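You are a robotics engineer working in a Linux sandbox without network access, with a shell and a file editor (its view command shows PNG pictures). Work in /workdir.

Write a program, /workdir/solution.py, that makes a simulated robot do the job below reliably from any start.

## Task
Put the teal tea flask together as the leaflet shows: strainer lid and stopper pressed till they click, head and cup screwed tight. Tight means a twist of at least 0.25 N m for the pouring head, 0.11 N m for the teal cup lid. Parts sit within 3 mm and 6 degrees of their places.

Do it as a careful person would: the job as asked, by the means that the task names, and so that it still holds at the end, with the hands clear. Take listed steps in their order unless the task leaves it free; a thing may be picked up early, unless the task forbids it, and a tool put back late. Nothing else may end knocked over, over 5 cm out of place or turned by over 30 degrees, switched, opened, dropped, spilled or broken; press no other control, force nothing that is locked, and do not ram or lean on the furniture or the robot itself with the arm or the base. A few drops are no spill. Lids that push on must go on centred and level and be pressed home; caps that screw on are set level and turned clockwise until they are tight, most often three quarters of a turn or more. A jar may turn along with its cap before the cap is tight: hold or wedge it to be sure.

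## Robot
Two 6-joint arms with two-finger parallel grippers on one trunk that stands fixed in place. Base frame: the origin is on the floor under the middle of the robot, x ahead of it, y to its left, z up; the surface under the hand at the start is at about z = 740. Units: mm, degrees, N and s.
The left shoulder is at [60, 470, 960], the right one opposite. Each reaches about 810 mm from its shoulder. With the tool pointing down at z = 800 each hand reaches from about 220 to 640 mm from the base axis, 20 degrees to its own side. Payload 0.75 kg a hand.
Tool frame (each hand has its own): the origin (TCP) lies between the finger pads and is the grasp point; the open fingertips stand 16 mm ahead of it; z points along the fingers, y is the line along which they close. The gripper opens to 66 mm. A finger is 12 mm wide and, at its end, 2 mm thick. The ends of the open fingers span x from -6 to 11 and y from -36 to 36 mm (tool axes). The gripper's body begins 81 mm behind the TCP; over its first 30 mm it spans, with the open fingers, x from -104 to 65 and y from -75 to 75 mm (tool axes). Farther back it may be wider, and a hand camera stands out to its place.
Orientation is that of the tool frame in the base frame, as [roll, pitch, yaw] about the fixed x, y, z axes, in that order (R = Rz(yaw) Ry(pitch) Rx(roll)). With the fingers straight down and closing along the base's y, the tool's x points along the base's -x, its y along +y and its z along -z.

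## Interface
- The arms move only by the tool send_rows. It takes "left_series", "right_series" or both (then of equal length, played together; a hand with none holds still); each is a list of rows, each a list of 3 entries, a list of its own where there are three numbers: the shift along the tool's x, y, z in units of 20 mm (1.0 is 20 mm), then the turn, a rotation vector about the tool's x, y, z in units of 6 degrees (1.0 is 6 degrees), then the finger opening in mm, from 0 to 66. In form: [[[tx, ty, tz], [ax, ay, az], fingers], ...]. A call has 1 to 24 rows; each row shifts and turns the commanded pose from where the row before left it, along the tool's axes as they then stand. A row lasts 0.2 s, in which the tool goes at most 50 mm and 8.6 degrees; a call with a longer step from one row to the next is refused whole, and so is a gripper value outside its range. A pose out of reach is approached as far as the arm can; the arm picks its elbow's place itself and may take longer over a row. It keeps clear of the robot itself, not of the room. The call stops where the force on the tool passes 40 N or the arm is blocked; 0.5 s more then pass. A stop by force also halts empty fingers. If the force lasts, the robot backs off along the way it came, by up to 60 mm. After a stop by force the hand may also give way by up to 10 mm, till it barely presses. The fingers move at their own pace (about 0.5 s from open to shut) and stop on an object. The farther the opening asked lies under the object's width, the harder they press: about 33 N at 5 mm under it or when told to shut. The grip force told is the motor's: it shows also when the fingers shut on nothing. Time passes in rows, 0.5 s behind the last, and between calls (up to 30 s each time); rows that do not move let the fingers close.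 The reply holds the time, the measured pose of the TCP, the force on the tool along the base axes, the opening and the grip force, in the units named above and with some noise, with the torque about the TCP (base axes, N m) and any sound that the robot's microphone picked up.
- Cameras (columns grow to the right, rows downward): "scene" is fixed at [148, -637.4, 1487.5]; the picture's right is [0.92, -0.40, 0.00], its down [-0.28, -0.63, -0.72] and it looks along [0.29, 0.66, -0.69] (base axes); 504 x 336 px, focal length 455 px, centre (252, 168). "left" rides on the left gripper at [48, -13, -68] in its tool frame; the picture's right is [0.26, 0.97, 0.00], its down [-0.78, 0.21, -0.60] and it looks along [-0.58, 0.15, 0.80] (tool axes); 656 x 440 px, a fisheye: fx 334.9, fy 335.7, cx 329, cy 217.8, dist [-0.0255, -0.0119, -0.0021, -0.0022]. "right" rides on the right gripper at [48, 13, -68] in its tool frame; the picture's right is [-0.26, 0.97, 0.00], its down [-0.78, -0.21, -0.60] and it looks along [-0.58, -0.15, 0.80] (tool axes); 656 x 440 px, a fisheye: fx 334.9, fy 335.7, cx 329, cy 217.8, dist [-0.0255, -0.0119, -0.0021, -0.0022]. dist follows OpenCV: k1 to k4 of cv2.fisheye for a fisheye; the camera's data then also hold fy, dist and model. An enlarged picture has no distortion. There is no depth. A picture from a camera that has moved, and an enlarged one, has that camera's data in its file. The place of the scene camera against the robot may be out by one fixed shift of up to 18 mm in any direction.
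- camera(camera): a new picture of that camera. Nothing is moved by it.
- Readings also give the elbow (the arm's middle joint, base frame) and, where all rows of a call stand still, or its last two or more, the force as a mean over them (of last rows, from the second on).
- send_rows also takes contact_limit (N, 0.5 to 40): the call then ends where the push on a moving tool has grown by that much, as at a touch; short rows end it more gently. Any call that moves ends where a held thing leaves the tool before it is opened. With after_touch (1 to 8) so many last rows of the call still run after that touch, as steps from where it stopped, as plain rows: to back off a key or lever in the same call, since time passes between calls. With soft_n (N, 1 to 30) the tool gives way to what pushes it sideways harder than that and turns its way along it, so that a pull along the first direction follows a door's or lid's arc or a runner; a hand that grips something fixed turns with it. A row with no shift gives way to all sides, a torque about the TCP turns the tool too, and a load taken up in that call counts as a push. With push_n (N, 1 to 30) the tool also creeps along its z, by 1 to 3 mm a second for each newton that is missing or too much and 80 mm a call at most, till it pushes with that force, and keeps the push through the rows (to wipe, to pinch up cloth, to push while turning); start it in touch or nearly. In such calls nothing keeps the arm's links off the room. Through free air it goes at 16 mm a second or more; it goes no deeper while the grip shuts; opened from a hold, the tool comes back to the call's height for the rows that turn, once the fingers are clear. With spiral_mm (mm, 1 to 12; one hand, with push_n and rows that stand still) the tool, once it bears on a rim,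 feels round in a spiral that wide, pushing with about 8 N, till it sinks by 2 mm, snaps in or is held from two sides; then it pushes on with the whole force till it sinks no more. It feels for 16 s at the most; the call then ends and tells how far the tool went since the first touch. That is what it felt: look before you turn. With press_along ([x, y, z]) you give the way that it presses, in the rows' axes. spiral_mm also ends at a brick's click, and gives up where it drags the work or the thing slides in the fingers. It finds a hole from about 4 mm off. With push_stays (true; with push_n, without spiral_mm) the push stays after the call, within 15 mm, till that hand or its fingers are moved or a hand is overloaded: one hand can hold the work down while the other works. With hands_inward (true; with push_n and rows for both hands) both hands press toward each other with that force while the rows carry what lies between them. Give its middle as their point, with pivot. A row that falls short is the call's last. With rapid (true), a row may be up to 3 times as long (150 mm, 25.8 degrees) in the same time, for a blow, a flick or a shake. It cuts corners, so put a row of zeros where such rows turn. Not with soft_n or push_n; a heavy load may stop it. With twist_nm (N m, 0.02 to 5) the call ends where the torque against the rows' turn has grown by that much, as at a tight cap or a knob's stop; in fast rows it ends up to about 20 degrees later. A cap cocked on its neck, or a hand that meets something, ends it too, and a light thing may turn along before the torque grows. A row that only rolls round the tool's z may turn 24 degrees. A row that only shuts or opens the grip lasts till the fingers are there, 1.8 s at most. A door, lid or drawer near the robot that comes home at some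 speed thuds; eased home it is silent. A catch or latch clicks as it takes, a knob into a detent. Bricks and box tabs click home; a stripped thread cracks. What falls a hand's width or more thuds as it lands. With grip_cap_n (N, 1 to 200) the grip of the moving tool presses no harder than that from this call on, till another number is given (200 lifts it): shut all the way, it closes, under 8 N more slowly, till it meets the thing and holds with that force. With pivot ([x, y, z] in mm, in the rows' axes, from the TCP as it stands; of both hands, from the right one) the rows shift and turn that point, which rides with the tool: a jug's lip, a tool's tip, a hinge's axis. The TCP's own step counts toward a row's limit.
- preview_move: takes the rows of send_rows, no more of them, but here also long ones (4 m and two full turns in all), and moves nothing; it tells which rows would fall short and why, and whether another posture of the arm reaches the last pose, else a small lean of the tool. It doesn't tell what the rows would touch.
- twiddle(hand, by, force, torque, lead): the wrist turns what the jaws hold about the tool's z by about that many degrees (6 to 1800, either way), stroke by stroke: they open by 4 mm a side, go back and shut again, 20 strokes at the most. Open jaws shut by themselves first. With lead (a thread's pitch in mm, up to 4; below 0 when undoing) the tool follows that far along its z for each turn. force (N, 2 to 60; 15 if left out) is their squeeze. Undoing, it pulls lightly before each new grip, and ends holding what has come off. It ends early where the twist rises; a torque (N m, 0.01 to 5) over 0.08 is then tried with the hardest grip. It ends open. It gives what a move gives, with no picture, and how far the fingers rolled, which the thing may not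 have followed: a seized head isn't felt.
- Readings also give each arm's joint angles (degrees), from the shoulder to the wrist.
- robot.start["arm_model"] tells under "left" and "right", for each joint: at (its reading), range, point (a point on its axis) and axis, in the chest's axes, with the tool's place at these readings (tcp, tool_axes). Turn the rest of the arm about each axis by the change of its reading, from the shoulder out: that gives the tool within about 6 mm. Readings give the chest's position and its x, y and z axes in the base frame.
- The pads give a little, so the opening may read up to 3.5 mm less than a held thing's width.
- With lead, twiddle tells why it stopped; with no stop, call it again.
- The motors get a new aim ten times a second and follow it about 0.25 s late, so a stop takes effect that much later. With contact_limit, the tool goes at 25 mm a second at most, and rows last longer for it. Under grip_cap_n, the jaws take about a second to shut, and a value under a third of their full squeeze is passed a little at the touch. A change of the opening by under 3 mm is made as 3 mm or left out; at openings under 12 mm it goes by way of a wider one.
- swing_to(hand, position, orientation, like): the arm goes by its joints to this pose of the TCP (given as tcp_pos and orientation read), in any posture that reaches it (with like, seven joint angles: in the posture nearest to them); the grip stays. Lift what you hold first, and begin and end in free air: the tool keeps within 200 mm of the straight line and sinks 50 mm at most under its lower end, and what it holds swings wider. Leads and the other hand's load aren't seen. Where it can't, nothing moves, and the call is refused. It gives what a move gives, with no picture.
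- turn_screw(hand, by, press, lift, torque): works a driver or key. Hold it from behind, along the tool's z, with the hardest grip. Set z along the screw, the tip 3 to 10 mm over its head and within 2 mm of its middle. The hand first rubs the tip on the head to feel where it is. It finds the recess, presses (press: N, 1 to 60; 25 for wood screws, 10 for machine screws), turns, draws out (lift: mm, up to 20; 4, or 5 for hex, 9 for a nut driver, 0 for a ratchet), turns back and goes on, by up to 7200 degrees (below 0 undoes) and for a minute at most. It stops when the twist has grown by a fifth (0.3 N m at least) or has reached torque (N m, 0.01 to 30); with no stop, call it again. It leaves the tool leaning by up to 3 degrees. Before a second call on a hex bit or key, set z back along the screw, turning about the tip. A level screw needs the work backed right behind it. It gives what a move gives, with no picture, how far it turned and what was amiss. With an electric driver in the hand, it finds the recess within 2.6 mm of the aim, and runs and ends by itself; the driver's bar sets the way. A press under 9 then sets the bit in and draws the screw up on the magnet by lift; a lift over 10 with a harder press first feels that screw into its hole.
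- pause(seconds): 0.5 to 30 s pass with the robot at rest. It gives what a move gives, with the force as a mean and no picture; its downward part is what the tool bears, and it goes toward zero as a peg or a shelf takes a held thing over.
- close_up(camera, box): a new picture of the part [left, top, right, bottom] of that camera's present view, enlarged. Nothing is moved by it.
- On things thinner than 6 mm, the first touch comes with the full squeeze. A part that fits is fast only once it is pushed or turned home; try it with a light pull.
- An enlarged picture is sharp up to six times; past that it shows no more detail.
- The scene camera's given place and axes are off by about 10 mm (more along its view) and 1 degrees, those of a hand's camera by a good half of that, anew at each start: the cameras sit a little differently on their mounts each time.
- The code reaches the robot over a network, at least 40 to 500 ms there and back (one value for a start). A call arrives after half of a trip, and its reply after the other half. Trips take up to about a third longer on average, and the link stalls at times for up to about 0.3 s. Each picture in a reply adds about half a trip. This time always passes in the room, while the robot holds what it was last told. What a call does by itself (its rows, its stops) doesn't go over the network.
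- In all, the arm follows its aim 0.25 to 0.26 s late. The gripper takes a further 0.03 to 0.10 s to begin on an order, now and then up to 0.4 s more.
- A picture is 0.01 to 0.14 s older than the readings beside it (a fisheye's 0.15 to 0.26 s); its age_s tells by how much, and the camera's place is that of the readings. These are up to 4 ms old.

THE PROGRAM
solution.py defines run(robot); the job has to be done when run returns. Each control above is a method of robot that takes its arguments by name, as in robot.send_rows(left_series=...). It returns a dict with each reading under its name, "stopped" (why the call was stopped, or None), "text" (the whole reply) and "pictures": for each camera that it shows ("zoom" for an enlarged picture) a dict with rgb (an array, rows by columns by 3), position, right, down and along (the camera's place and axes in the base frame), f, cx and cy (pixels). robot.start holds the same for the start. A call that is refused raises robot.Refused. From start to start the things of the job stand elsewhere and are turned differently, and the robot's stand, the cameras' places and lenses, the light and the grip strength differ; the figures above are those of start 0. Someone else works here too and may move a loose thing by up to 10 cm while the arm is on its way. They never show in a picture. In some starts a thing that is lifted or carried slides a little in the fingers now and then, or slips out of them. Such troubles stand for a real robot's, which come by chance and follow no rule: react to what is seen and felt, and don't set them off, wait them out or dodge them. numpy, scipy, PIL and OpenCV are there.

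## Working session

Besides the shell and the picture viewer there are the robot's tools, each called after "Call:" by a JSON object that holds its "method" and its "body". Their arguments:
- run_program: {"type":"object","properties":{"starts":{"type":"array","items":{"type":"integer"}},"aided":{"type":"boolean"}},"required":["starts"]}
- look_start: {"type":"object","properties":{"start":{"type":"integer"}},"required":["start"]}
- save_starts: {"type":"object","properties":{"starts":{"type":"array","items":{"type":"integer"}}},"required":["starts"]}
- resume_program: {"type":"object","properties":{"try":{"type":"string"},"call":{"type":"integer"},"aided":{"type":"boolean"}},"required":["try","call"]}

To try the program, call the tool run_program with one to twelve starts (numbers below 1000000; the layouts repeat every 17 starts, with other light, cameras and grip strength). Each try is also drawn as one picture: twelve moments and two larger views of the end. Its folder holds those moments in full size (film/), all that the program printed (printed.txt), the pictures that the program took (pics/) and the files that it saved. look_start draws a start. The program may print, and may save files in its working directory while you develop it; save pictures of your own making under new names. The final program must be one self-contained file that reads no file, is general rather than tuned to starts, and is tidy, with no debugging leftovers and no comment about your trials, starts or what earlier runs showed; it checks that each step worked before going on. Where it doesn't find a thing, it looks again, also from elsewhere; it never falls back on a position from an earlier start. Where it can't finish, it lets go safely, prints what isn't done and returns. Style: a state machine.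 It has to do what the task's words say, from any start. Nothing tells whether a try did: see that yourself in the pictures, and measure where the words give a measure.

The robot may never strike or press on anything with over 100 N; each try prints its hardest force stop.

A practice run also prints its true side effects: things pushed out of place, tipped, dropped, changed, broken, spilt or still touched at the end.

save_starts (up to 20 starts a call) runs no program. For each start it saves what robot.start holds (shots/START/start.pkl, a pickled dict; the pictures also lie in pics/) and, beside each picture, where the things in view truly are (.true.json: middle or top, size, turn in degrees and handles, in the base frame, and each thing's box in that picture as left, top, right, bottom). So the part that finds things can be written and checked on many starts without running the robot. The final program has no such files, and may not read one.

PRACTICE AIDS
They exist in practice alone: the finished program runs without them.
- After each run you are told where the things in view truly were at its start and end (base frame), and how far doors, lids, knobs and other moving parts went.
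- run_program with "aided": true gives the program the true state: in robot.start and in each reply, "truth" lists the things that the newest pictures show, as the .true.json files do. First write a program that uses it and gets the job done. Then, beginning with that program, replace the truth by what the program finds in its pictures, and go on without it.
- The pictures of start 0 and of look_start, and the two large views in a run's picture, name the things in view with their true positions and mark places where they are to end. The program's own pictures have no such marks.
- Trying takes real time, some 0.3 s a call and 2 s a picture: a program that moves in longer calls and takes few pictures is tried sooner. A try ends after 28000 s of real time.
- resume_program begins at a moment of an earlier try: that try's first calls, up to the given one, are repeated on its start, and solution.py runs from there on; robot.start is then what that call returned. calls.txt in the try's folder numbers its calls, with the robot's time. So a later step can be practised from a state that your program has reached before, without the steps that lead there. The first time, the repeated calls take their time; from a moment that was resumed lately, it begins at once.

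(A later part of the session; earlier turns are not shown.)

```bash
cd /workdir && sed -n 1481,1834p solution.py
```

```text
                found += detect(view, ORDER[step], stack(step + 1), raised=PARTS[ORDER[step]].seat)
            yield name, [Sighting(view, solid) for solid in sorted(found, key=lambda solid: -solid.score)]

    def survey(self):
        """Finds the flask and the loose parts from several sides, and with them the errors of the arms' readings."""
        shapes = {**{name: SHAPES[name] for name in ORDER[self.step + bool(self.top):]}, FLASK: stack(self.step)}
        detections, earlier, known = {name: [] for name in shapes}, self.pairs, self.marks
        for lookouts in (LOOKOUTS[:4], LOOKOUTS[4:]):
            for name, sightings in self.sight(self.look_round(lookouts), shapes):
                detections[name].append(sightings)
            for reach in (70, 25, 8):
                chosen = agree(detections, self.rest, reach)
                self.marks = {name: Mark(Solid(shapes[name], solid.foot, solid.axis))
                              for name, (solid, _) in chosen.items()}
                self.pairs = earlier + [(s, self.marks[name]) for name, (_, group) in chosen.items() for s in group]
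                calibrate(self.arms, self.pairs, (30, 10, 5, 3, 3))
            if len(chosen) == len(shapes) and min(len(group) for _, group in chosen.values()) > 1:
                break
        later = {name: known[name] for name in ORDER[self.step + 1:] if name in known and self.step}
        self.marks = {**later, **self.marks}
        missing = [name for name in shapes if name not in self.marks]
        self.doubtful.update(missing)
        if missing and (not self.step or missing != [self.name]):
            raise Trouble("not found: " + ", ".join(missing))
        if not self.step:
            return self.plan
        self.station = self.marks[FLASK].solid.foot
        unsure = self.name not in chosen or (len(chosen[self.name][1]) < 3 and self.troubles % 2)
        return self.inspect if unsure or self.top else self.arrange

    def plan(self):
        """Chooses where the flask is put together."""
        seal, ring = (self.marks[name].solid.foot for name in RINGS)
        self.loop = unit((ring - seal) * [1, 1, 0])
        self.rest = [[*(seal + self.loop * along)[:2], 21, REST_TOP + 6] for along in range(-15, 135, 20)]
        layout = self.layout()
        self.station = max([layout.solids[FLASK].foot] * (FLASK not in layout.fallen()) + STATIONS, key=layout.rate)
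        return self.arrange

    def arrange(self):
        """Has fallen parts stood up; before the job, has the station cleared and the flask brought there."""
        layout = self.layout()
        errands = layout.fallen()
        if not self.step:
            astray = np.linalg.norm(layout.solids[FLASK].foot - self.station) > 10
            errands += layout.crowd(self.station) + [FLASK] * int(astray)
        self.errand = next(iter(errands), None)
        return self.take if self.errand or self.step else self.advance

    def advance(self):
        self.step, self.troubles, self.fastened, self.top = self.step + 1, 0, False, None
        self.doubtful.clear()
        return self.take if self.step < len(ORDER) else self.finish

    def take(self):
        """Takes a part from the table, or off the flask if it lies there badly."""
        _, arm, R, self.pitch, height, point, width = self.choose_grip()
        name, planned = self.name, self.top or self.marks[self.name].solid
        self.arm, screens, slack = arm, self.others(), 5 if self.top or name in self.doubtful else 1
        self.park(self.other)
        arm.set_grip(opening_for(width))
        self.travel(planned.at(height) - R @ point - STANDOFF * R[:, 2], R)
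        axes = [UP, *fallen_axes(name)] if name in self.doubtful and not self.top else ()
        view, solid = self.measure(arm, planned, 14, slack, screens, axes)
        if not self.top:
            solid = self.note(name, view, solid, name not in self.doubtful)
        if name == CARRY_RING:
            self.loop = loop_direction(arm.overview(), solid)
        if (name == CARRY_RING and abs(R[:, 1] @ self.loop) > 0.6) or (axes and solid.axis @ planned.axis < 0.97):
            return self.again(self.arrange)
        if tilt(solid.axis) > 4:
            R = turn(np.cross(planned.axis, solid.axis)) @ R
        p = solid.at(height) - R @ point - (solid.shape.height - height + 12) * R[:, 2]
        arm.glide(p, R, rest=3)
        arm.settle(p, R, TIPS, 1.5, 3)
        solid = self.measure(arm, solid, 4, 1, screens)[1]
        p = solid.at(height) - R @ point
        arm.glide(p, R, step=6, rest=3)
        arm.settle(p, R, TIPS, 1.5, 0.6 if name == SEAL else 1.2)
        held = solid.within(*arm.pose())
        self.squeeze(width, self.part.grip)
        self.held, self.top = held.moved([0, point[1] - held.middle[1], 0]), None
        arm.glide(self.over(arm, p + 70 * UP, R, 0), R)
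        return self.put_down if self.errand else self.align

    def put_down(self):
        self.set_down()
        self.errands += 1
        return self.arrange if self.errands < ERRANDS else self.finish

    def align(self):
        """Measures the held part and the flask in one pose, and brings the part over its place."""
        arm, part, flask = self.arm, self.part, self.flask()
        p, R = self.pose_for(flask.at(flask.shape.height + 25))
        self.travel(p + 65 * R[:, 1] * SIGN[arm.side] - (part.tips + 25) * R[:, 2] * [1, 1, 0], R)
        self.measure_held()
        flask = self.note(FLASK, *self.measure(arm, flask, 12, 0.5, [self.held.carried(*arm.pose())]), False)
        self.station = flask.at(part.entry) - part.entry * UP
        arm.glide(*self.pose_over(flask.shape.height + 22))
        if self.name in RINGS:
            return self.hook
        arm.glide(*self.pose_over(part.entry + 13), step=8, rest=3)
        self.measure_held()
        self.check_flask()
        self.bring(self.pose_over(part.entry + 4), 0.45, 2)
        return self.insert

    def hook(self):
        """Dips a ring's far side behind the neck, draws it against the neck and lays its near side over."""
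        arm, rim, dip = self.arm, self.part.entry, RINGS[self.name]
        arm.glide(*self.pose_over(rim + 16, 3, dip), step=6, rest=3)
        self.measure_held()
        self.check_flask()
        self.bring(self.pose_over(rim + 9, 3, dip), 0.7, 2)
        self.bring(self.pose_over(rim - 0.5, 3, dip), 1, 1.2)
        self.check_free()
        self.bring(self.pose_over(rim - 0.5, -1.2, dip), 0.8, 1.5)
        if self.name == CARRY_RING:
            arm.glide(*self.pose_over(rim - 6.5, -1), step=2, rest=3)
            return self.insert
        p, R = self.pose_over(self.part.letgo, -2, 0.12)
        p[2] += max(TABLE + rim + 0.2 - (p + FINGER[:3] @ R.T)[:, 2].min(), 0)     # the inner finger stays over the rim
        self.bring((p, R), 1.2, 0.7)
        return self.release

    def insert(self):
        """Lowers the part in stages, to where it belongs or to where it is well on and goes no farther."""
        arm, part = self.arm, self.part
        first, arm.snapped = max(part.entry - 10, part.letgo), False
        for height in np.linspace(first, part.letgo, int(np.ceil((first - part.letgo) / 22)) + 1):
            arm.glide(*self.pose_over(height), step=4, rest=3)
            short = self.held.carried(*arm.pose()).foot - self.station - height * UP
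            if short[2] > 6 and height == first:
                raise Caught(f"the {self.name} doesn't go on")
            if short[2] > 6:
                break
            if height == first and first > part.letgo and self.name not in CAPS:
                self.check_free()
        self.fastened = arm.snapped and self.name in CLICKS
        if self.fastened:
            print(f"The {self.name} has clicked.")
        return self.release

    def release(self):
        arm, part = self.arm, self.part
        self.top = self.held.carried(*arm.pose())
        arm.set_grip(min(part.width + 16, OPEN))
        self.held = None
        p, R = arm.pose()
        arm.glide(self.over(arm, p + (part.entry - part.letgo + 30) * UP, R, 0), R)
        return self.inspect

    def find_top(self, view, flask):
        """The part as it lies on the flask: in or over its place, or cocked on the neck."""
        part, shape = self.part, SHAPES[self.name]
        view.screens = view.screens + [flask]
        whole = len(visible_contour(view, Solid(shape, flask.at(part.seat)))[0]) + 1

        def merit(solid):
            return solid.score * min(len(visible_contour(view, solid)[0]) / whole + 0.1, 1)

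        heights = np.linspace(part.seat, part.entry, int((part.entry - part.seat) / 12) + 3)
        fits = [fit(view, Solid(shape, flask.at(part.seat + rise)), 2, 5) for rise in (-1.5, 0, 1.5, 3, 4.5, 6)]
        fits += [fit(view, Solid(shape, flask.at(height)), 4) for height in heights]
        if max(map(merit, fits)) < 0.75:
            fits += [locate(view, Solid(shape, flask.at(part.entry)), 8, 4)]
            fits += [fit(view, Solid(shape, flask.at(part.entry - drop) + shift * way, UP + slope * way), 8)
                     for way in CIRCLE for drop, shift, slope in COCKED]
        top = max(fits, key=merit)
        top.score = merit(top)
        return top

    def inspect(self):
        """Measures how the part lies on the flask, and decides what it still needs."""
        if not serves(self.arm, self.station + 160 * UP, 0):
            self.use_nearer_hand()
        arm, part, shape, flask = self.arm, self.part, SHAPES[self.name], self.flask()
        R = outward(arm, self.station, 0)
        self.top = Solid(shape, flask.at(part.entry))
        arm.set_grip(OPEN)
        self.travel(self.over(arm, self.top.at(shape.height + 35) + 45 * R[:, 0], R, 0), R)
        top = Solid(shape, flask.at(part.seat))
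        view = arm.look([flask, self.top], 8)
        fingers = view.screens
        for _ in range(2):
            view.screens = fingers + [top]
            flask = locate(view, flask, 6, 0.5)
            view.screens = fingers
            top = self.find_top(view, flask)
        proud = top.foot[2] - flask.foot[2] - part.seat
        if flask.score < 0.45 or top.score < 0.62 or proud < -3.5:
            self.top = None
            raise Trouble(f"the {self.name} isn't to be seen on the flask")
        self.top, self.station = top, np.r_[flask.foot[:2], TABLE]
        self.marks[FLASK] = Mark(Solid(flask.shape, self.station))
        level, loose = tilt(top.axis) < 4, self.name in CLICKS or self.name in CAPS
        if level and (proud < 3.2 if self.fastened else proud < 2.3 and not loose):
            return self.advance
        if self.fastened:
            self.fastened = False
            raise Trouble(f"the {self.name} isn't home")
        if level and self.name in CLICKS and proud < 4.2:
            return self.press
        if level and self.name in CAPS and proud < 8.5:
            return self.hold
        round_neck = self.name in RINGS and part.seat + proud + 0.38 * tilt(top.axis) < part.entry + 2
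        if round_neck and self.name == SEAL:
            return self.advance     # the carry ring takes it down
        return self.again(self.comb if round_neck and self.troubles % 3 < 2 else self.take)

    def comb(self):
        """Strokes the carry ring down to its place if it has stuck, with one fingertip on its high side."""
        self.use_nearer_hand()
        arm, part, R = self.arm, self.part, outward(self.arm, self.station, 0)
        if tilt(self.top.axis) > 4:
            R = spin(2, wrap(2 * (heading(self.top.axis) - heading(R[:, 1]))) / 2) @ R
        start = part.entry + 13
        p = self.come_over(self.flask(), R, 45, start, TIPS, [self.top])
        for height in np.linspace(part.entry - 2, part.seat + self.top.shape.height, 3):
            arm.glide(p + (height - start) * UP, R, step=3, rest=3)
            if arm.pose()[0][2] > p[2] + height - start + 6:
                break
        arm.set_grip(OPEN)
        arm.glide(p + 10 * UP, R)
        return self.inspect

    def press(self):
        """Presses on the part with both fingertips, harder and harder, till it clicks."""
        self.use_nearer_hand()
        arm, (opening, face) = self.arm, CLICKS[self.name]
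        R = outward(arm, self.station, 0)
        p = self.come_over(self.top, R, opening, face + 4, TIPS)
        arm.snapped = False
        arm.glide(p - 5.5 * UP, R, step=2)
        touch = arm.aim.copy()
        try:
            for force in (8, 15, 21, 27, 33, 52):
                arm.send([touch + arm.pressing(force, TIPS)], 2)
                if arm.snapped:
                    break
            arm.send([touch], 1)
        except Stopped:
            arm.send([], 2)
        self.fastened = arm.snapped
        arm.glide(p + 25 * UP, R)
        if not self.fastened:
            raise Trouble(f"the {self.name} hasn't clicked")
        print(f"The {self.name} has clicked.")
        arm.set_grip(OPEN)
        return self.inspect

    def hold(self):
        """Grips the flask's body from the side, and brings the other hand round the cap."""
        flask = self.flask()
        holder, R = self.layout().hold()[1:3]
        if holder is None:
            raise Trouble("no hand has room to hold the flask")
        for arm in self.arms:
            self.park(arm)
        p = flask.at(HOLD_HEIGHT) - R @ HOLD_POINT
        holder.set_grip(OPEN)
        holder.swing(holder.joints_for(p - 90 * R[:, 2] + (150 + 25 * (self.troubles % 4)) * UP, R))
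        holder.glide(p - 75 * R[:, 2] + 12 * UP, R, step=15, rest=4)
        flask = self.measure(holder, flask, 10, 1, [self.top])[1]
        p = flask.at(HOLD_HEIGHT) - R @ HOLD_POINT
        holder.glide(p - 40 * R[:, 2], R, rest=3)
        holder.settle(p - 40 * R[:, 2], R, TIPS, 2, 3)
        holder.glide(p, R, step=10, rest=3)
        holder.settle(p, R, TIPS, 1.2, 2)
        holder.set_grip(0)
        if not 48 < holder.width < 54:
            raise Trouble("the fingers didn't close on the flask's body")
        self.arm = self.arms[1 - self.arms.index(holder)]
        self.come_over(self.top, outward(self.arm, self.station, 0), OPEN, self.part.tips + 2, ROLL_AXIS)
        return self.screw

    def screw(self):
        """Runs the cap down in long strokes with a light grip, and tightens it wherever it resists."""
        arm, (tight, light, firm) = self.arm, CAPS[self.name]
        for _ in range(6):
            arm.set_grip(OPEN)
            arm.roll(-158 - arm.q[5], 22)
            arm.roll(6, 3, rest=2)
            friction = max(arm.twist, 0.04)
            self.squeeze(self.part.width, light)
            try:
                arm.roll(275, 12, LEAD, twist_nm=0.08)
                resists = arm.twist > friction + 0.08
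            except Stopped:
                resists = True
            twist = self.tighten(friction + tight + SPARE_TWIST, firm) if resists else None
            if twist:
                print(f"The {self.name} is tight at {twist - friction:.2f} N m.")
                self.fastened = True
                self.clear_hands()
                return self.inspect
        raise Trouble(f"the {self.name} doesn't get tight")

    def tighten(self, goal, grip):
        """Turns on in small steps till the mean of three readings of the twist is at the goal; gives that, or None."""
        arm, start, twists = self.arm, self.arm.q[5], [0, 0, 0]
        arm.set_grip(0, grip)
        while np.mean(twists[-3:]) < goal:
            if arm.q[5] > min(start + 25, 160) or len(twists) > 25:
                return None
            arm.roll(np.clip((goal + 0.1 - twists[-1]) * 6, 0.4, 2.5), 3, rest=2)
            twists.append(arm.twist)
        return np.mean(twists[-3:])

    def recover(self):
        """Puts a held part down in a free place, clears the hands and starts the step again with a search."""
        for arm in self.arms:
            arm.send([], 12)
            with suppress(Infeasible):
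                arm.aim_at(arm.q, np.zeros(6))
        holding = self.held and self.arm.width > 1.5
        if holding and self.troubles < TRIES + 2:
            self.set_down()
        elif holding:
            self.lower()
        self.clear_hands()
        self.errand = None
        if self.troubles >= TRIES or self.step == len(ORDER):
            return self.report
        return self.survey if self.marks else self.prepare

    def finish(self):
        self.clear_hands()
        return self.report

    def report(self):
        left = ORDER[max(self.step, 1):]
        print("Not done: " + ", ".join(left) if left else "The flask is put together.")

    def again(self, state):
        """Counts a trouble, and goes on with this state unless there have been too many."""
        self.troubles += 1
        return state if self.troubles < TRIES else self.recover if self.troubles < TRIES + 4 else self.report

    def after(self, trouble):
        """The state that follows a trouble."""
        print(f"Trouble: {trouble}")
        self.doubtful.update([self.errand] if self.errand else ORDER[self.step:][:1])
        return self.again(self.align if isinstance(trouble, Caught) and self.troubles % 3 < 2 else self.recover)


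def run(robot):
    job = Job(robot)
    state = job.prepare
    while state:
        try:
            state = state()
        except Exception as trouble:    # whatever has gone wrong, the hands must still let go safely
            state = job.after(trouble)
```

Call:
{"method": "run_program", "body": {"starts": [150,151,152,153,154,155,156,157,158,159]}}

```text
start 150: the program ran to its end; ended at 840 s after 500 calls; force stops 0; side effects: none; picture: runs/070_start150/film.png
truly, at the start (base frame, mm): teal flask body middle [415.0, -114.0, 802.0], turned -82.0 degrees; grip sleeve middle [280.0, 136.0, 765.0], turned 11.0 degrees; orange seal middle [478.0, -19.0, 754.0], turned -123.0 degrees; carry ring middle [532.0, 65.0, 755.0], turned 57.0 degrees; leaf basket middle [601.0, 224.0, 770.0], turned -25.0 degrees; strainer lid middle [626.0, 143.0, 750.0], turned -44.0 degrees; pouring head middle [508.0, -262.0, 764.0], turned 66.0 degrees; red stopper middle [603.0, -242.0, 749.0], turned -119.0 degrees; teal cup lid middle [584.0, -162.0, 765.0], turned 148.0 degrees; ring rest middle [508.0, 28.0, 746.0], turned -123.0 degrees
truly, at the end (base frame, mm): teal flask body middle [278.0, -43.0, 802.0], turned -62.0 degrees; grip sleeve middle [278.0, -43.0, 775.0], turned -17.0 degrees; orange seal middle [279.0, -43.0, 842.0], turned 168.0 degrees; carry ring middle [283.0, -29.0, 847.0], turned 73.0 degrees; leaf basket middle [278.0, -43.0, 844.0], turned -85.0 degrees; strainer lid middle [278.0, -43.0, 879.0], turned -93.0 degrees; pouring head middle [278.0, -43.0, 874.0], turned 123.0 degrees; teal cup lid middle [278.0, -43.0, 892.0], turned 19.0 degrees
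The strainer lid has clicked.
The pouring head is tight at 0.42 N m.
The red stopper has clicked.
The cup lid is tight at 0.30 N m.
The flask is put together.

start 151: the program ran to its end; ended at 921 s after 562 calls; force stops 0; side effects: none; picture: runs/070_start151/film.png
truly, at the start (base frame, mm): teal flask body middle [586.0, 243.0, 802.0], turned -124.0 degrees; grip sleeve middle [528.0, 370.0, 765.0], turned -32.0 degrees; orange seal middle [426.0, 259.0, 754.0], turned -83.0 degrees; carry ring middle [414.0, 358.0, 755.0], turned 97.0 degrees; leaf basket middle [423.0, 49.0, 770.0], turned -106.0 degrees; strainer lid middle [510.0, -110.0, 750.0], turned 51.0 degrees; pouring head middle [562.0, 48.0, 764.0], turned -49.0 degrees; red stopper middle [395.0, -29.0, 749.0], turned 38.0 degrees; teal cup lid middle [384.0, -192.0, 765.0], turned 48.0 degrees; ring rest middle [420.0, 313.0, 746.0], turned -83.0 degrees; leaflet middle [755.0, -49.0, 873.0], turned -101.0 degrees
truly, at the end (base frame, mm): teal flask body middle [278.0, 106.0, 802.0], turned -162.0 degrees; grip sleeve middle [278.0, 106.0, 775.0], turned -5.0 degrees; orange seal middle [279.0, 105.0, 842.0], turned -106.0 degrees; carry ring middle [277.0, 120.0, 847.0], turned 94.0 degrees; leaf basket middle [278.0, 106.0, 844.0], turned -114.0 degrees; strainer lid middle [278.0, 106.0, 879.0], turned 79.0 degrees; pouring head middle [278.0, 106.0, 874.0], turned -73.0 degrees; teal cup lid middle [278.0, 106.0, 892.0], turned -105.0 degrees; ring rest middle [420.0, 313.0, 746.0], turned -83.0 degrees
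Trouble: a part isn't where it was last seen
The strainer lid has clicked.
The pouring head is tight at 0.44 N m.
The red stopper has clicked.
The cup lid is tight at 0.30 N m.
The flask is put together.

start 152: the program ran to its end; ended at 1018 s after 597 calls; force stops 0; side effects: none; picture: runs/070_start152/film.png
truly, at the start (base frame, mm): teal flask body middle [519.0, -43.0, 802.0], turned 46.0 degrees; grip sleeve middle [561.0, 106.0, 765.0], turned 14.0 degrees; orange seal middle [387.0, 126.0, 754.0], turned -98.0 degrees; carry ring middle [401.0, 225.0, 755.0], turned 82.0 degrees; leaf basket middle [333.0, -93.0, 770.0], turned -116.0 degrees; strainer lid middle [531.0, 198.0, 750.0], turned 35.0 degrees; pouring head middle [382.0, -180.0, 764.0], turned -92.0 degrees; red stopper middle [406.0, -88.0, 749.0], turned 75.0 degrees; teal cup lid middle [586.0, -194.0, 765.0], turned 7.0 degrees; ring rest middle [395.0, 181.0, 746.0], turned -98.0 degrees
truly, at the end (base frame, mm): teal flask body middle [306.0, 25.0, 802.0], turned 70.0 degrees; grip sleeve middle [306.0, 25.0, 775.0], turned -38.0 degrees; carry ring middle [301.0, 40.0, 847.0], turned 106.0 degrees; strainer lid middle [306.0, 25.0, 879.0], turned 63.0 degrees; pouring head middle [306.0, 25.0, 874.0], turned -72.0 degrees; red stopper middle [306.0, 25.0, 902.0], turned -1.0 degrees; teal cup lid middle [306.0, 25.0, 892.0], turned -122.0 degrees; ring rest middle [395.0, 181.0, 746.0], turned -98.0 degrees
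The strainer lid has clicked.
The pouring head is tight at 0.43 N m.
Trouble: a part isn't where it was last seen
Trouble: the red stopper isn't to be seen on the flask
The red stopper has clicked.
The cup lid is tight at 0.28 N m.
The flask is put together.

start 153: the program ran to its end; ended at 805 s after 508 calls; force stops 0; side effects: none; picture: runs/070_start153/film.png
truly, at the start (base frame, mm): teal flask body middle [337.0, 57.0, 802.0], turned -6.0 degrees; grip sleeve middle [463.0, 205.0, 765.0], turned 173.0 degrees; orange seal middle [350.0, 140.0, 754.0], turned -88.0 degrees; carry ring middle [347.0, 240.0, 755.0], turned 92.0 degrees; leaf basket middle [549.0, -12.0, 770.0], turned 101.0 degrees; strainer lid middle [515.0, 114.0, 750.0], turned -171.0 degrees; pouring head middle [443.0, -157.0, 764.0], turned 158.0 degrees; red stopper middle [493.0, -246.0, 749.0], turned -60.0 degrees; teal cup lid middle [417.0, -56.0, 765.0], turned 156.0 degrees; ring rest middle [348.0, 195.0, 746.0], turned -88.0 degrees; leaflet middle [752.0, -153.0, 873.0], turned -87.0 degrees
truly, at the end (base frame, mm): teal flask body middle [281.0, 21.0, 802.0], turned -9.0 degrees; grip sleeve middle [281.0, 21.0, 775.0], turned 149.0 degrees; carry ring middle [278.0, 36.0, 847.0], turned 97.0 degrees; leaf basket middle [280.0, 21.0, 844.0], turned 128.0 degrees; strainer lid middle [280.0, 21.0, 879.0], turned -155.0 degrees; pouring head middle [281.0, 21.0, 874.0], turned -179.0 degrees; red stopper middle [281.0, 21.0, 902.0], turned -18.0 degrees; teal cup lid middle [281.0, 21.0, 892.0], turned -12.0 degrees; ring rest middle [348.0, 195.0, 746.0], turned -88.0 degrees
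The strainer lid has clicked.
The pouring head is tight at 0.41 N m.
The red stopper has clicked.
The cup lid is tight at 0.31 N m.
The flask is put together.

start 154: the program ran to its end; ended at 860 s after 534 calls; force stops 0; side effects: none; picture: runs/070_start154/film.png
truly, at the start (base frame, mm): teal flask body middle [510.0, 53.0, 802.0], turned -151.0 degrees; grip sleeve middle [674.0, 278.0, 765.0], turned -86.0 degrees; orange seal middle [397.0, 184.0, 754.0], turned -80.0 degrees; carry ring middle [379.0, 282.0, 755.0], turned 100.0 degrees; leaf basket middle [312.0, 57.0, 770.0], turned -158.0 degrees; strainer lid middle [512.0, 210.0, 750.0], turned 61.0 degrees; pouring head middle [373.0, -350.0, 764.0], turned 13.0 degrees; red stopper middle [595.0, 52.0, 749.0], turned -175.0 degrees; teal cup lid middle [440.0, -73.0, 765.0], turned -167.0 degrees; ring rest middle [387.0, 238.0, 746.0], turned -80.0 degrees
truly, at the end (base frame, mm): teal flask body middle [279.0, -39.0, 802.0], turned 176.0 degrees; grip sleeve middle [279.0, -39.0, 775.0], turned -149.0 degrees; orange seal middle [280.0, -38.0, 842.0], turned -116.0 degrees; carry ring middle [283.0, -24.0, 847.0], turned 79.0 degrees; leaf basket middle [279.0, -39.0, 844.0], turned -131.0 degrees; strainer lid middle [279.0, -39.0, 879.0], turned 68.0 degrees; pouring head middle [279.0, -39.0, 874.0], turned 46.0 degrees; red stopper middle [279.0, -39.0, 902.0], turned 154.0 degrees; teal cup lid middle [279.0, -39.0, 892.0], turned 12.0 degrees; ring rest middle [387.0, 238.0, 746.0], turned -80.0 degrees
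The strainer lid has clicked.
The pouring head is tight at 0.42 N m.
The red stopper has clicked.
The cup lid is tight at 0.28 N m.
The flask is put together.

start 155: the program ran to its end; ended at 789 s after 504 calls; force stops 0; side effects: none; picture: runs/070_start155/film.png
truly, at the start (base frame, mm): teal flask body middle [510.0, 61.0, 802.0], turned -147.0 degrees; grip sleeve middle [322.0, 182.0, 765.0], turned 143.0 degrees; orange seal middle [438.0, 259.0, 754.0], turned -117.0 degrees; carry ring middle [483.0, 348.0, 755.0], turned 63.0 degrees; leaf basket middle [322.0, 11.0, 770.0], turned 3.0 degrees; strainer lid middle [540.0, 177.0, 750.0], turned -4.0 degrees; pouring head middle [458.0, -31.0, 764.0], turned 18.0 degrees; red stopper middle [365.0, -222.0, 749.0], turned 147.0 degrees; teal cup lid middle [531.0, -253.0, 765.0], turned -44.0 degrees; ring rest middle [463.0, 308.0, 746.0], turned -117.0 degrees
truly, at the end (base frame, mm): teal flask body middle [331.0, 96.0, 802.0], turned -160.0 degrees; grip sleeve middle [331.0, 97.0, 775.0], turned 139.0 degrees; orange seal middle [332.0, 97.0, 842.0], turned -130.0 degrees; carry ring middle [344.0, 89.0, 847.0], turned -31.0 degrees; strainer lid middle [331.0, 96.0, 879.0], turned 32.0 degrees; pouring head middle [331.0, 96.0, 874.0], turned 11.0 degrees; teal cup lid middle [331.0, 96.0, 892.0], turned 178.0 degrees; ring rest middle [463.0, 308.0, 746.0], turned -117.0 degrees
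The strainer lid has clicked.
The pouring head is tight at 0.46 N m.
The red stopper has clicked.
The cup lid is tight at 0.30 N m.
The flask is put together.

start 156: the program ran to its end; ended at 1152 s after 543 calls; force stops 0; side effects: none; picture: runs/070_start156/film.png
truly, at the start (base frame, mm): teal flask body middle [503.0, -98.0, 802.0], turned 137.0 degrees; grip sleeve middle [306.0, 143.0, 765.0], turned 79.0 degrees; orange seal middle [505.0, 257.0, 754.0], turned -72.0 degrees; carry ring middle [474.0, 352.0, 755.0], turned 108.0 degrees; leaf basket middle [378.0, -97.0, 770.0], turned 15.0 degrees; strainer lid middle [424.0, 143.0, 750.0], turned 48.0 degrees; pouring head middle [470.0, 34.0, 764.0], turned 165.0 degrees; red stopper middle [382.0, -12.0, 749.0], turned 107.0 degrees; teal cup lid middle [405.0, -174.0, 765.0], turned -23.0 degrees; ring rest middle [488.0, 310.0, 746.0], turned -72.0 degrees; leaflet middle [737.0, 8.0, 873.0], turned -86.0 degrees
truly, at the end (base frame, mm): teal flask body middle [280.0, 18.0, 802.0], turned 159.0 degrees; grip sleeve middle [280.0, 17.0, 775.0], turned 30.0 degrees; orange seal middle [279.0, 17.0, 842.0], turned -88.0 degrees; carry ring middle [280.0, 31.0, 847.0], turned 90.0 degrees; strainer lid middle [279.0, 17.0, 879.0], turned 19.0 degrees; pouring head middle [280.0, 18.0, 874.0], turned 141.0 degrees; teal cup lid middle [280.0, 18.0, 892.0], turned -180.0 degrees; ring rest middle [488.0, 310.0, 746.0], turned -72.0 degrees
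Trouble: a part isn't where it was last seen
The strainer lid has clicked.
The pouring head is tight at 0.41 N m.
The red stopper has clicked.
The cup lid is tight at 0.27 N m.
The flask is put together.

start 157: the program ran to its end; ended at 853 s after 521 calls; force stops 0; side effects: none; picture: runs/070_start157/film.png
truly, at the start (base frame, mm): teal flask body middle [322.0, 65.0, 802.0], turned -32.0 degrees; grip sleeve middle [441.0, 128.0, 765.0], turned 5.0 degrees; orange seal middle [478.0, 230.0, 754.0], turned -89.0 degrees; carry ring middle [477.0, 329.0, 755.0], turned 91.0 degrees; leaf basket middle [563.0, 31.0, 770.0], turned -64.0 degrees; strainer lid middle [358.0, 439.0, 750.0], turned -22.0 degrees; pouring head middle [378.0, -49.0, 764.0], turned -18.0 degrees; red stopper middle [558.0, -73.0, 749.0], turned 132.0 degrees; teal cup lid middle [459.0, -284.0, 765.0], turned -71.0 degrees; ring rest middle [478.0, 285.0, 746.0], turned -89.0 degrees
truly, at the end (base frame, mm): teal flask body middle [307.0, 82.0, 802.0], turned -36.0 degrees; grip sleeve middle [307.0, 82.0, 775.0], turned -14.0 degrees; orange seal middle [307.0, 82.0, 842.0], turned -140.0 degrees; carry ring middle [309.0, 96.0, 847.0], turned 81.0 degrees; leaf basket middle [308.0, 82.0, 844.0], turned -89.0 degrees; pouring head middle [307.0, 82.0, 874.0], turned -24.0 degrees; red stopper middle [307.0, 82.0, 902.0], turned 157.0 degrees; teal cup lid middle [307.0, 82.0, 892.0], turned 142.0 degrees; ring rest middle [477.0, 284.0, 746.0], turned -89.0 degrees
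The strainer lid has clicked.
The pouring head is tight at 0.46 N m.
The red stopper has clicked.
The cup lid is tight at 0.29 N m.
The flask is put together.

start 158: the program ran to its end; ended at 773 s after 381 calls; force stops 0; side effects: tf seal is still touched; picture: runs/070_start158/film.png
truly, at the start (base frame, mm): teal flask body middle [528.0, -294.0, 802.0], turned 85.0 degrees; grip sleeve middle [431.0, -78.0, 765.0], turned 158.0 degrees; orange seal middle [339.0, 118.0, 754.0], turned -81.0 degrees; carry ring middle [323.0, 217.0, 755.0], turned 99.0 degrees; leaf basket middle [566.0, -179.0, 770.0], turned -111.0 degrees; strainer lid middle [591.0, 164.0, 750.0], turned -112.0 degrees; pouring head middle [443.0, 76.0, 764.0], turned 31.0 degrees; red stopper middle [446.0, -270.0, 749.0], turned -58.0 degrees; teal cup lid middle [313.0, -236.0, 765.0], turned 22.0 degrees; ring rest middle [330.0, 173.0, 746.0], turned -81.0 degrees
truly, at the end (base frame, mm): teal flask body middle [272.0, 22.0, 802.0], turned 151.0 degrees; grip sleeve middle [272.0, 21.0, 775.0], turned -176.0 degrees; orange seal middle [189.0, 133.0, 763.0], turned 77.0 degrees; carry ring middle [323.0, 217.0, 755.0], turned 99.0 degrees; leaf basket middle [566.0, -179.0, 770.0], turned -111.0 degrees; strainer lid middle [591.0, 164.0, 750.0], turned -112.0 degrees; pouring head middle [443.0, 76.0, 764.0], turned 31.0 degrees; red stopper middle [446.0, -270.0, 749.0], turned -58.0 degrees; teal cup lid middle [313.0, -236.0, 765.0], turned 22.0 degrees; ring rest middle [330.0, 173.0, 746.0], turned -81.0 degrees
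Trouble: the left arm was stopped (left hand): the held thing left the tool; the commanded pose is now the measured one
Trouble: the orange seal isn't to be seen on the flask
Trouble: no hand has room to take the orange seal
Trouble: the orange seal isn't to be seen on the flask
Trouble: no hand has room to take the orange seal
Trouble: the orange seal isn't to be seen on the flask
Trouble: no hand has room to take the orange seal
Not done: orange seal, carry ring, leaf basket, strainer lid, pouring head, red stopper, cup lid

start 159: the program ran to its end; ended at 1288 s after 742 calls; force stops 0; side effects: none; picture: runs/070_start159/film.png
truly, at the start (base frame, mm): teal flask body middle [456.0, 87.0, 802.0], turned 6.0 degrees; grip sleeve middle [455.0, -52.0, 765.0], turned 169.0 degrees; orange seal middle [521.0, 309.0, 754.0], turned -92.0 degrees; carry ring middle [524.0, 408.0, 755.0], turned 88.0 degrees; leaf basket middle [327.0, -11.0, 770.0], turned -3.0 degrees; strainer lid middle [588.0, 111.0, 750.0], turned -174.0 degrees; pouring head middle [383.0, 191.0, 764.0], turned 151.0 degrees; red stopper middle [543.0, -41.0, 749.0], turned 9.0 degrees; teal cup lid middle [563.0, -159.0, 765.0], turned -152.0 degrees; ring rest middle [523.0, 364.0, 746.0], turned -92.0 degrees
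truly, at the end (base frame, mm): teal flask body middle [285.0, 58.0, 802.0], turned -14.0 degrees; grip sleeve middle [285.0, 58.0, 775.0], turned -104.0 degrees; orange seal middle [286.0, 58.0, 842.0], turned -102.0 degrees; carry ring middle [282.0, 72.0, 847.0], turned 103.0 degrees; leaf basket middle [286.0, 58.0, 844.0], turned 133.0 degrees; strainer lid middle [286.0, 58.0, 879.0], turned 124.0 degrees; pouring head middle [285.0, 58.0, 874.0], turned 124.0 degrees; teal cup lid middle [285.0, 58.0, 892.0], turned 82.0 degrees; ring rest middle [522.0, 363.0, 746.0], turned -92.0 degrees
Trouble: a part isn't where it was last seen
Trouble: the left arm was stopped in row 8 (left hand): the held thing left the tool; the commanded pose is now the measured one
Trouble: the right arm was stopped in row 8 (right hand): the held thing left the tool; the commanded pose is now the measured one
The strainer lid has clicked.
The pouring head is tight at 0.46 N m.
The red stopper has clicked.
The cup lid is tight at 0.31 N m.
The flask is put together.
```

View /workdir/runs/070_start158/film.png

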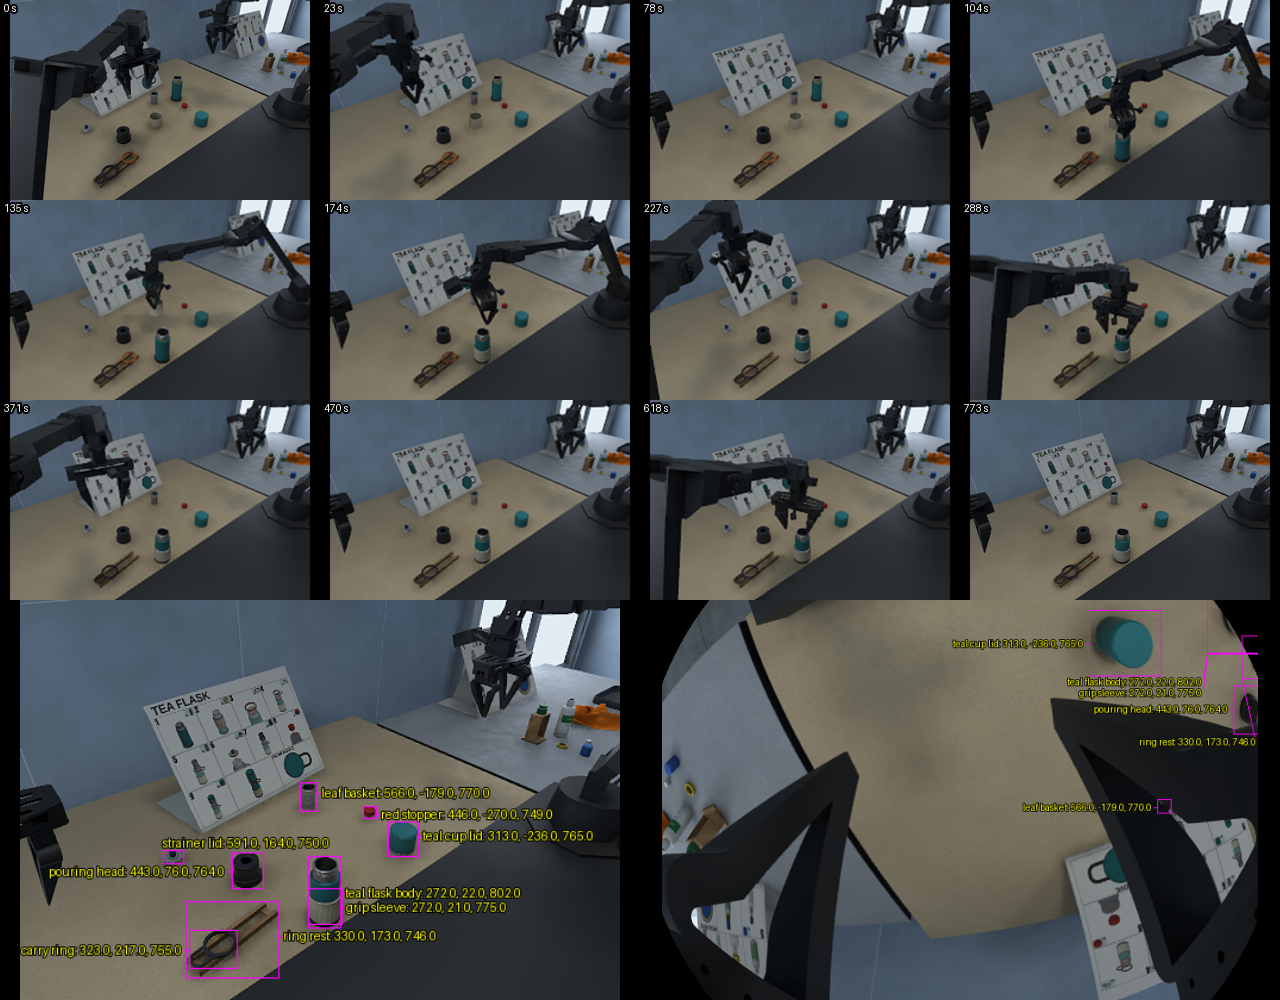

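```bash
cd /workdir; ls runs/070_start158 runs/070_start158/film; ls runs/070_start158/pics | grep png | wc -l; cat runs/070_start158/calls.txt | cut -c1-200 | sed -n 95,175p
```

```text
runs/070_start158:
calls.txt
film
film.png
pics
printed.txt
solution.py

runs/070_start158/film:
00_0s.png
01_23s.png
02_78s.png
03_104s.png
04_135s.png
05_174s.png
06_227s.png
07_288s.png
08_371s.png
09_470s.png
10_618s.png
11_773s.png
93
95 177.8 s send_rows
96 178.1 s close_up
97 181.5 s send_rows
98 183.6 s swing_to
99 184.7 s send_rows
100 186.7 s swing_to
101 188.8 s send_rows
102 190.0 s send_rows
103 190.3 s close_up
104 193.3 s send_rows
105 193.6 s close_up
106 196.1 s send_rows
107 198.9 s send_rows
108 201.5 s send_rows
109 203.7 s send_rows
110 205.2 s swing_to
111 208.4 s send_rows
112 209.3 s swing_to
113 212.5 s send_rows
114 213.5 s swing_to
115 214.6 s send_rows
116 216.6 s send_rows
117 218.2 s send_rows
118 220.2 s swing_to
119 221.9 s send_rows
120 223.9 s swing_to
121 225.0 s send_rows
122 225.3 s camera
123 226.9 s swing_to
124 228.1 s send_rows
125 228.3 s camera
126 231.7 s swing_to
127 232.9 s send_rows
128 233.2 s camera
129 235.3 s swing_to
130 236.5 s send_rows
131 236.7 s camera
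132 238.5 s swing_to
133 239.5 s send_rows
134 241.3 s swing_to
135 242.5 s send_rows
136 242.8 s camera
137 244.4 s swing_to
138 245.6 s send_rows
139 245.9 s camera
140 249.2 s swing_to
141 250.5 s send_rows
142 250.7 s camera
143 252.9 s swing_to
144 254.1 s send_rows
145 254.3 s camera
146 256.1 s swing_to
147 273.3 s send_rows
148 275.3 s swing_to
149 276.9 s send_rows
150 278.0 s send_rows
151 278.3 s close_up
152 286.7 s send_rows
153 287.7 s swing_to
154 290.9 s send_rows
155 291.8 s swing_to
156 292.8 s send_rows
157 294.7 s send_rows
158 296.5 s send_rows
159 298.5 s swing_to
160 299.5 s send_rows
161 301.2 s swing_to
162 302.4 s send_rows
163 302.6 s camera
164 304.2 s swing_to
165 305.4 s send_rows
166 305.7 s camera
167 309.1 s swing_to
168 310.2 s send_rows
169 310.5 s camera
170 312.6 s swing_to
171 313.8 s send_rows
172 314.1 s camera
173 315.9 s swing_to
174 316.8 s send_rows
175 318.6 s swing_to
```

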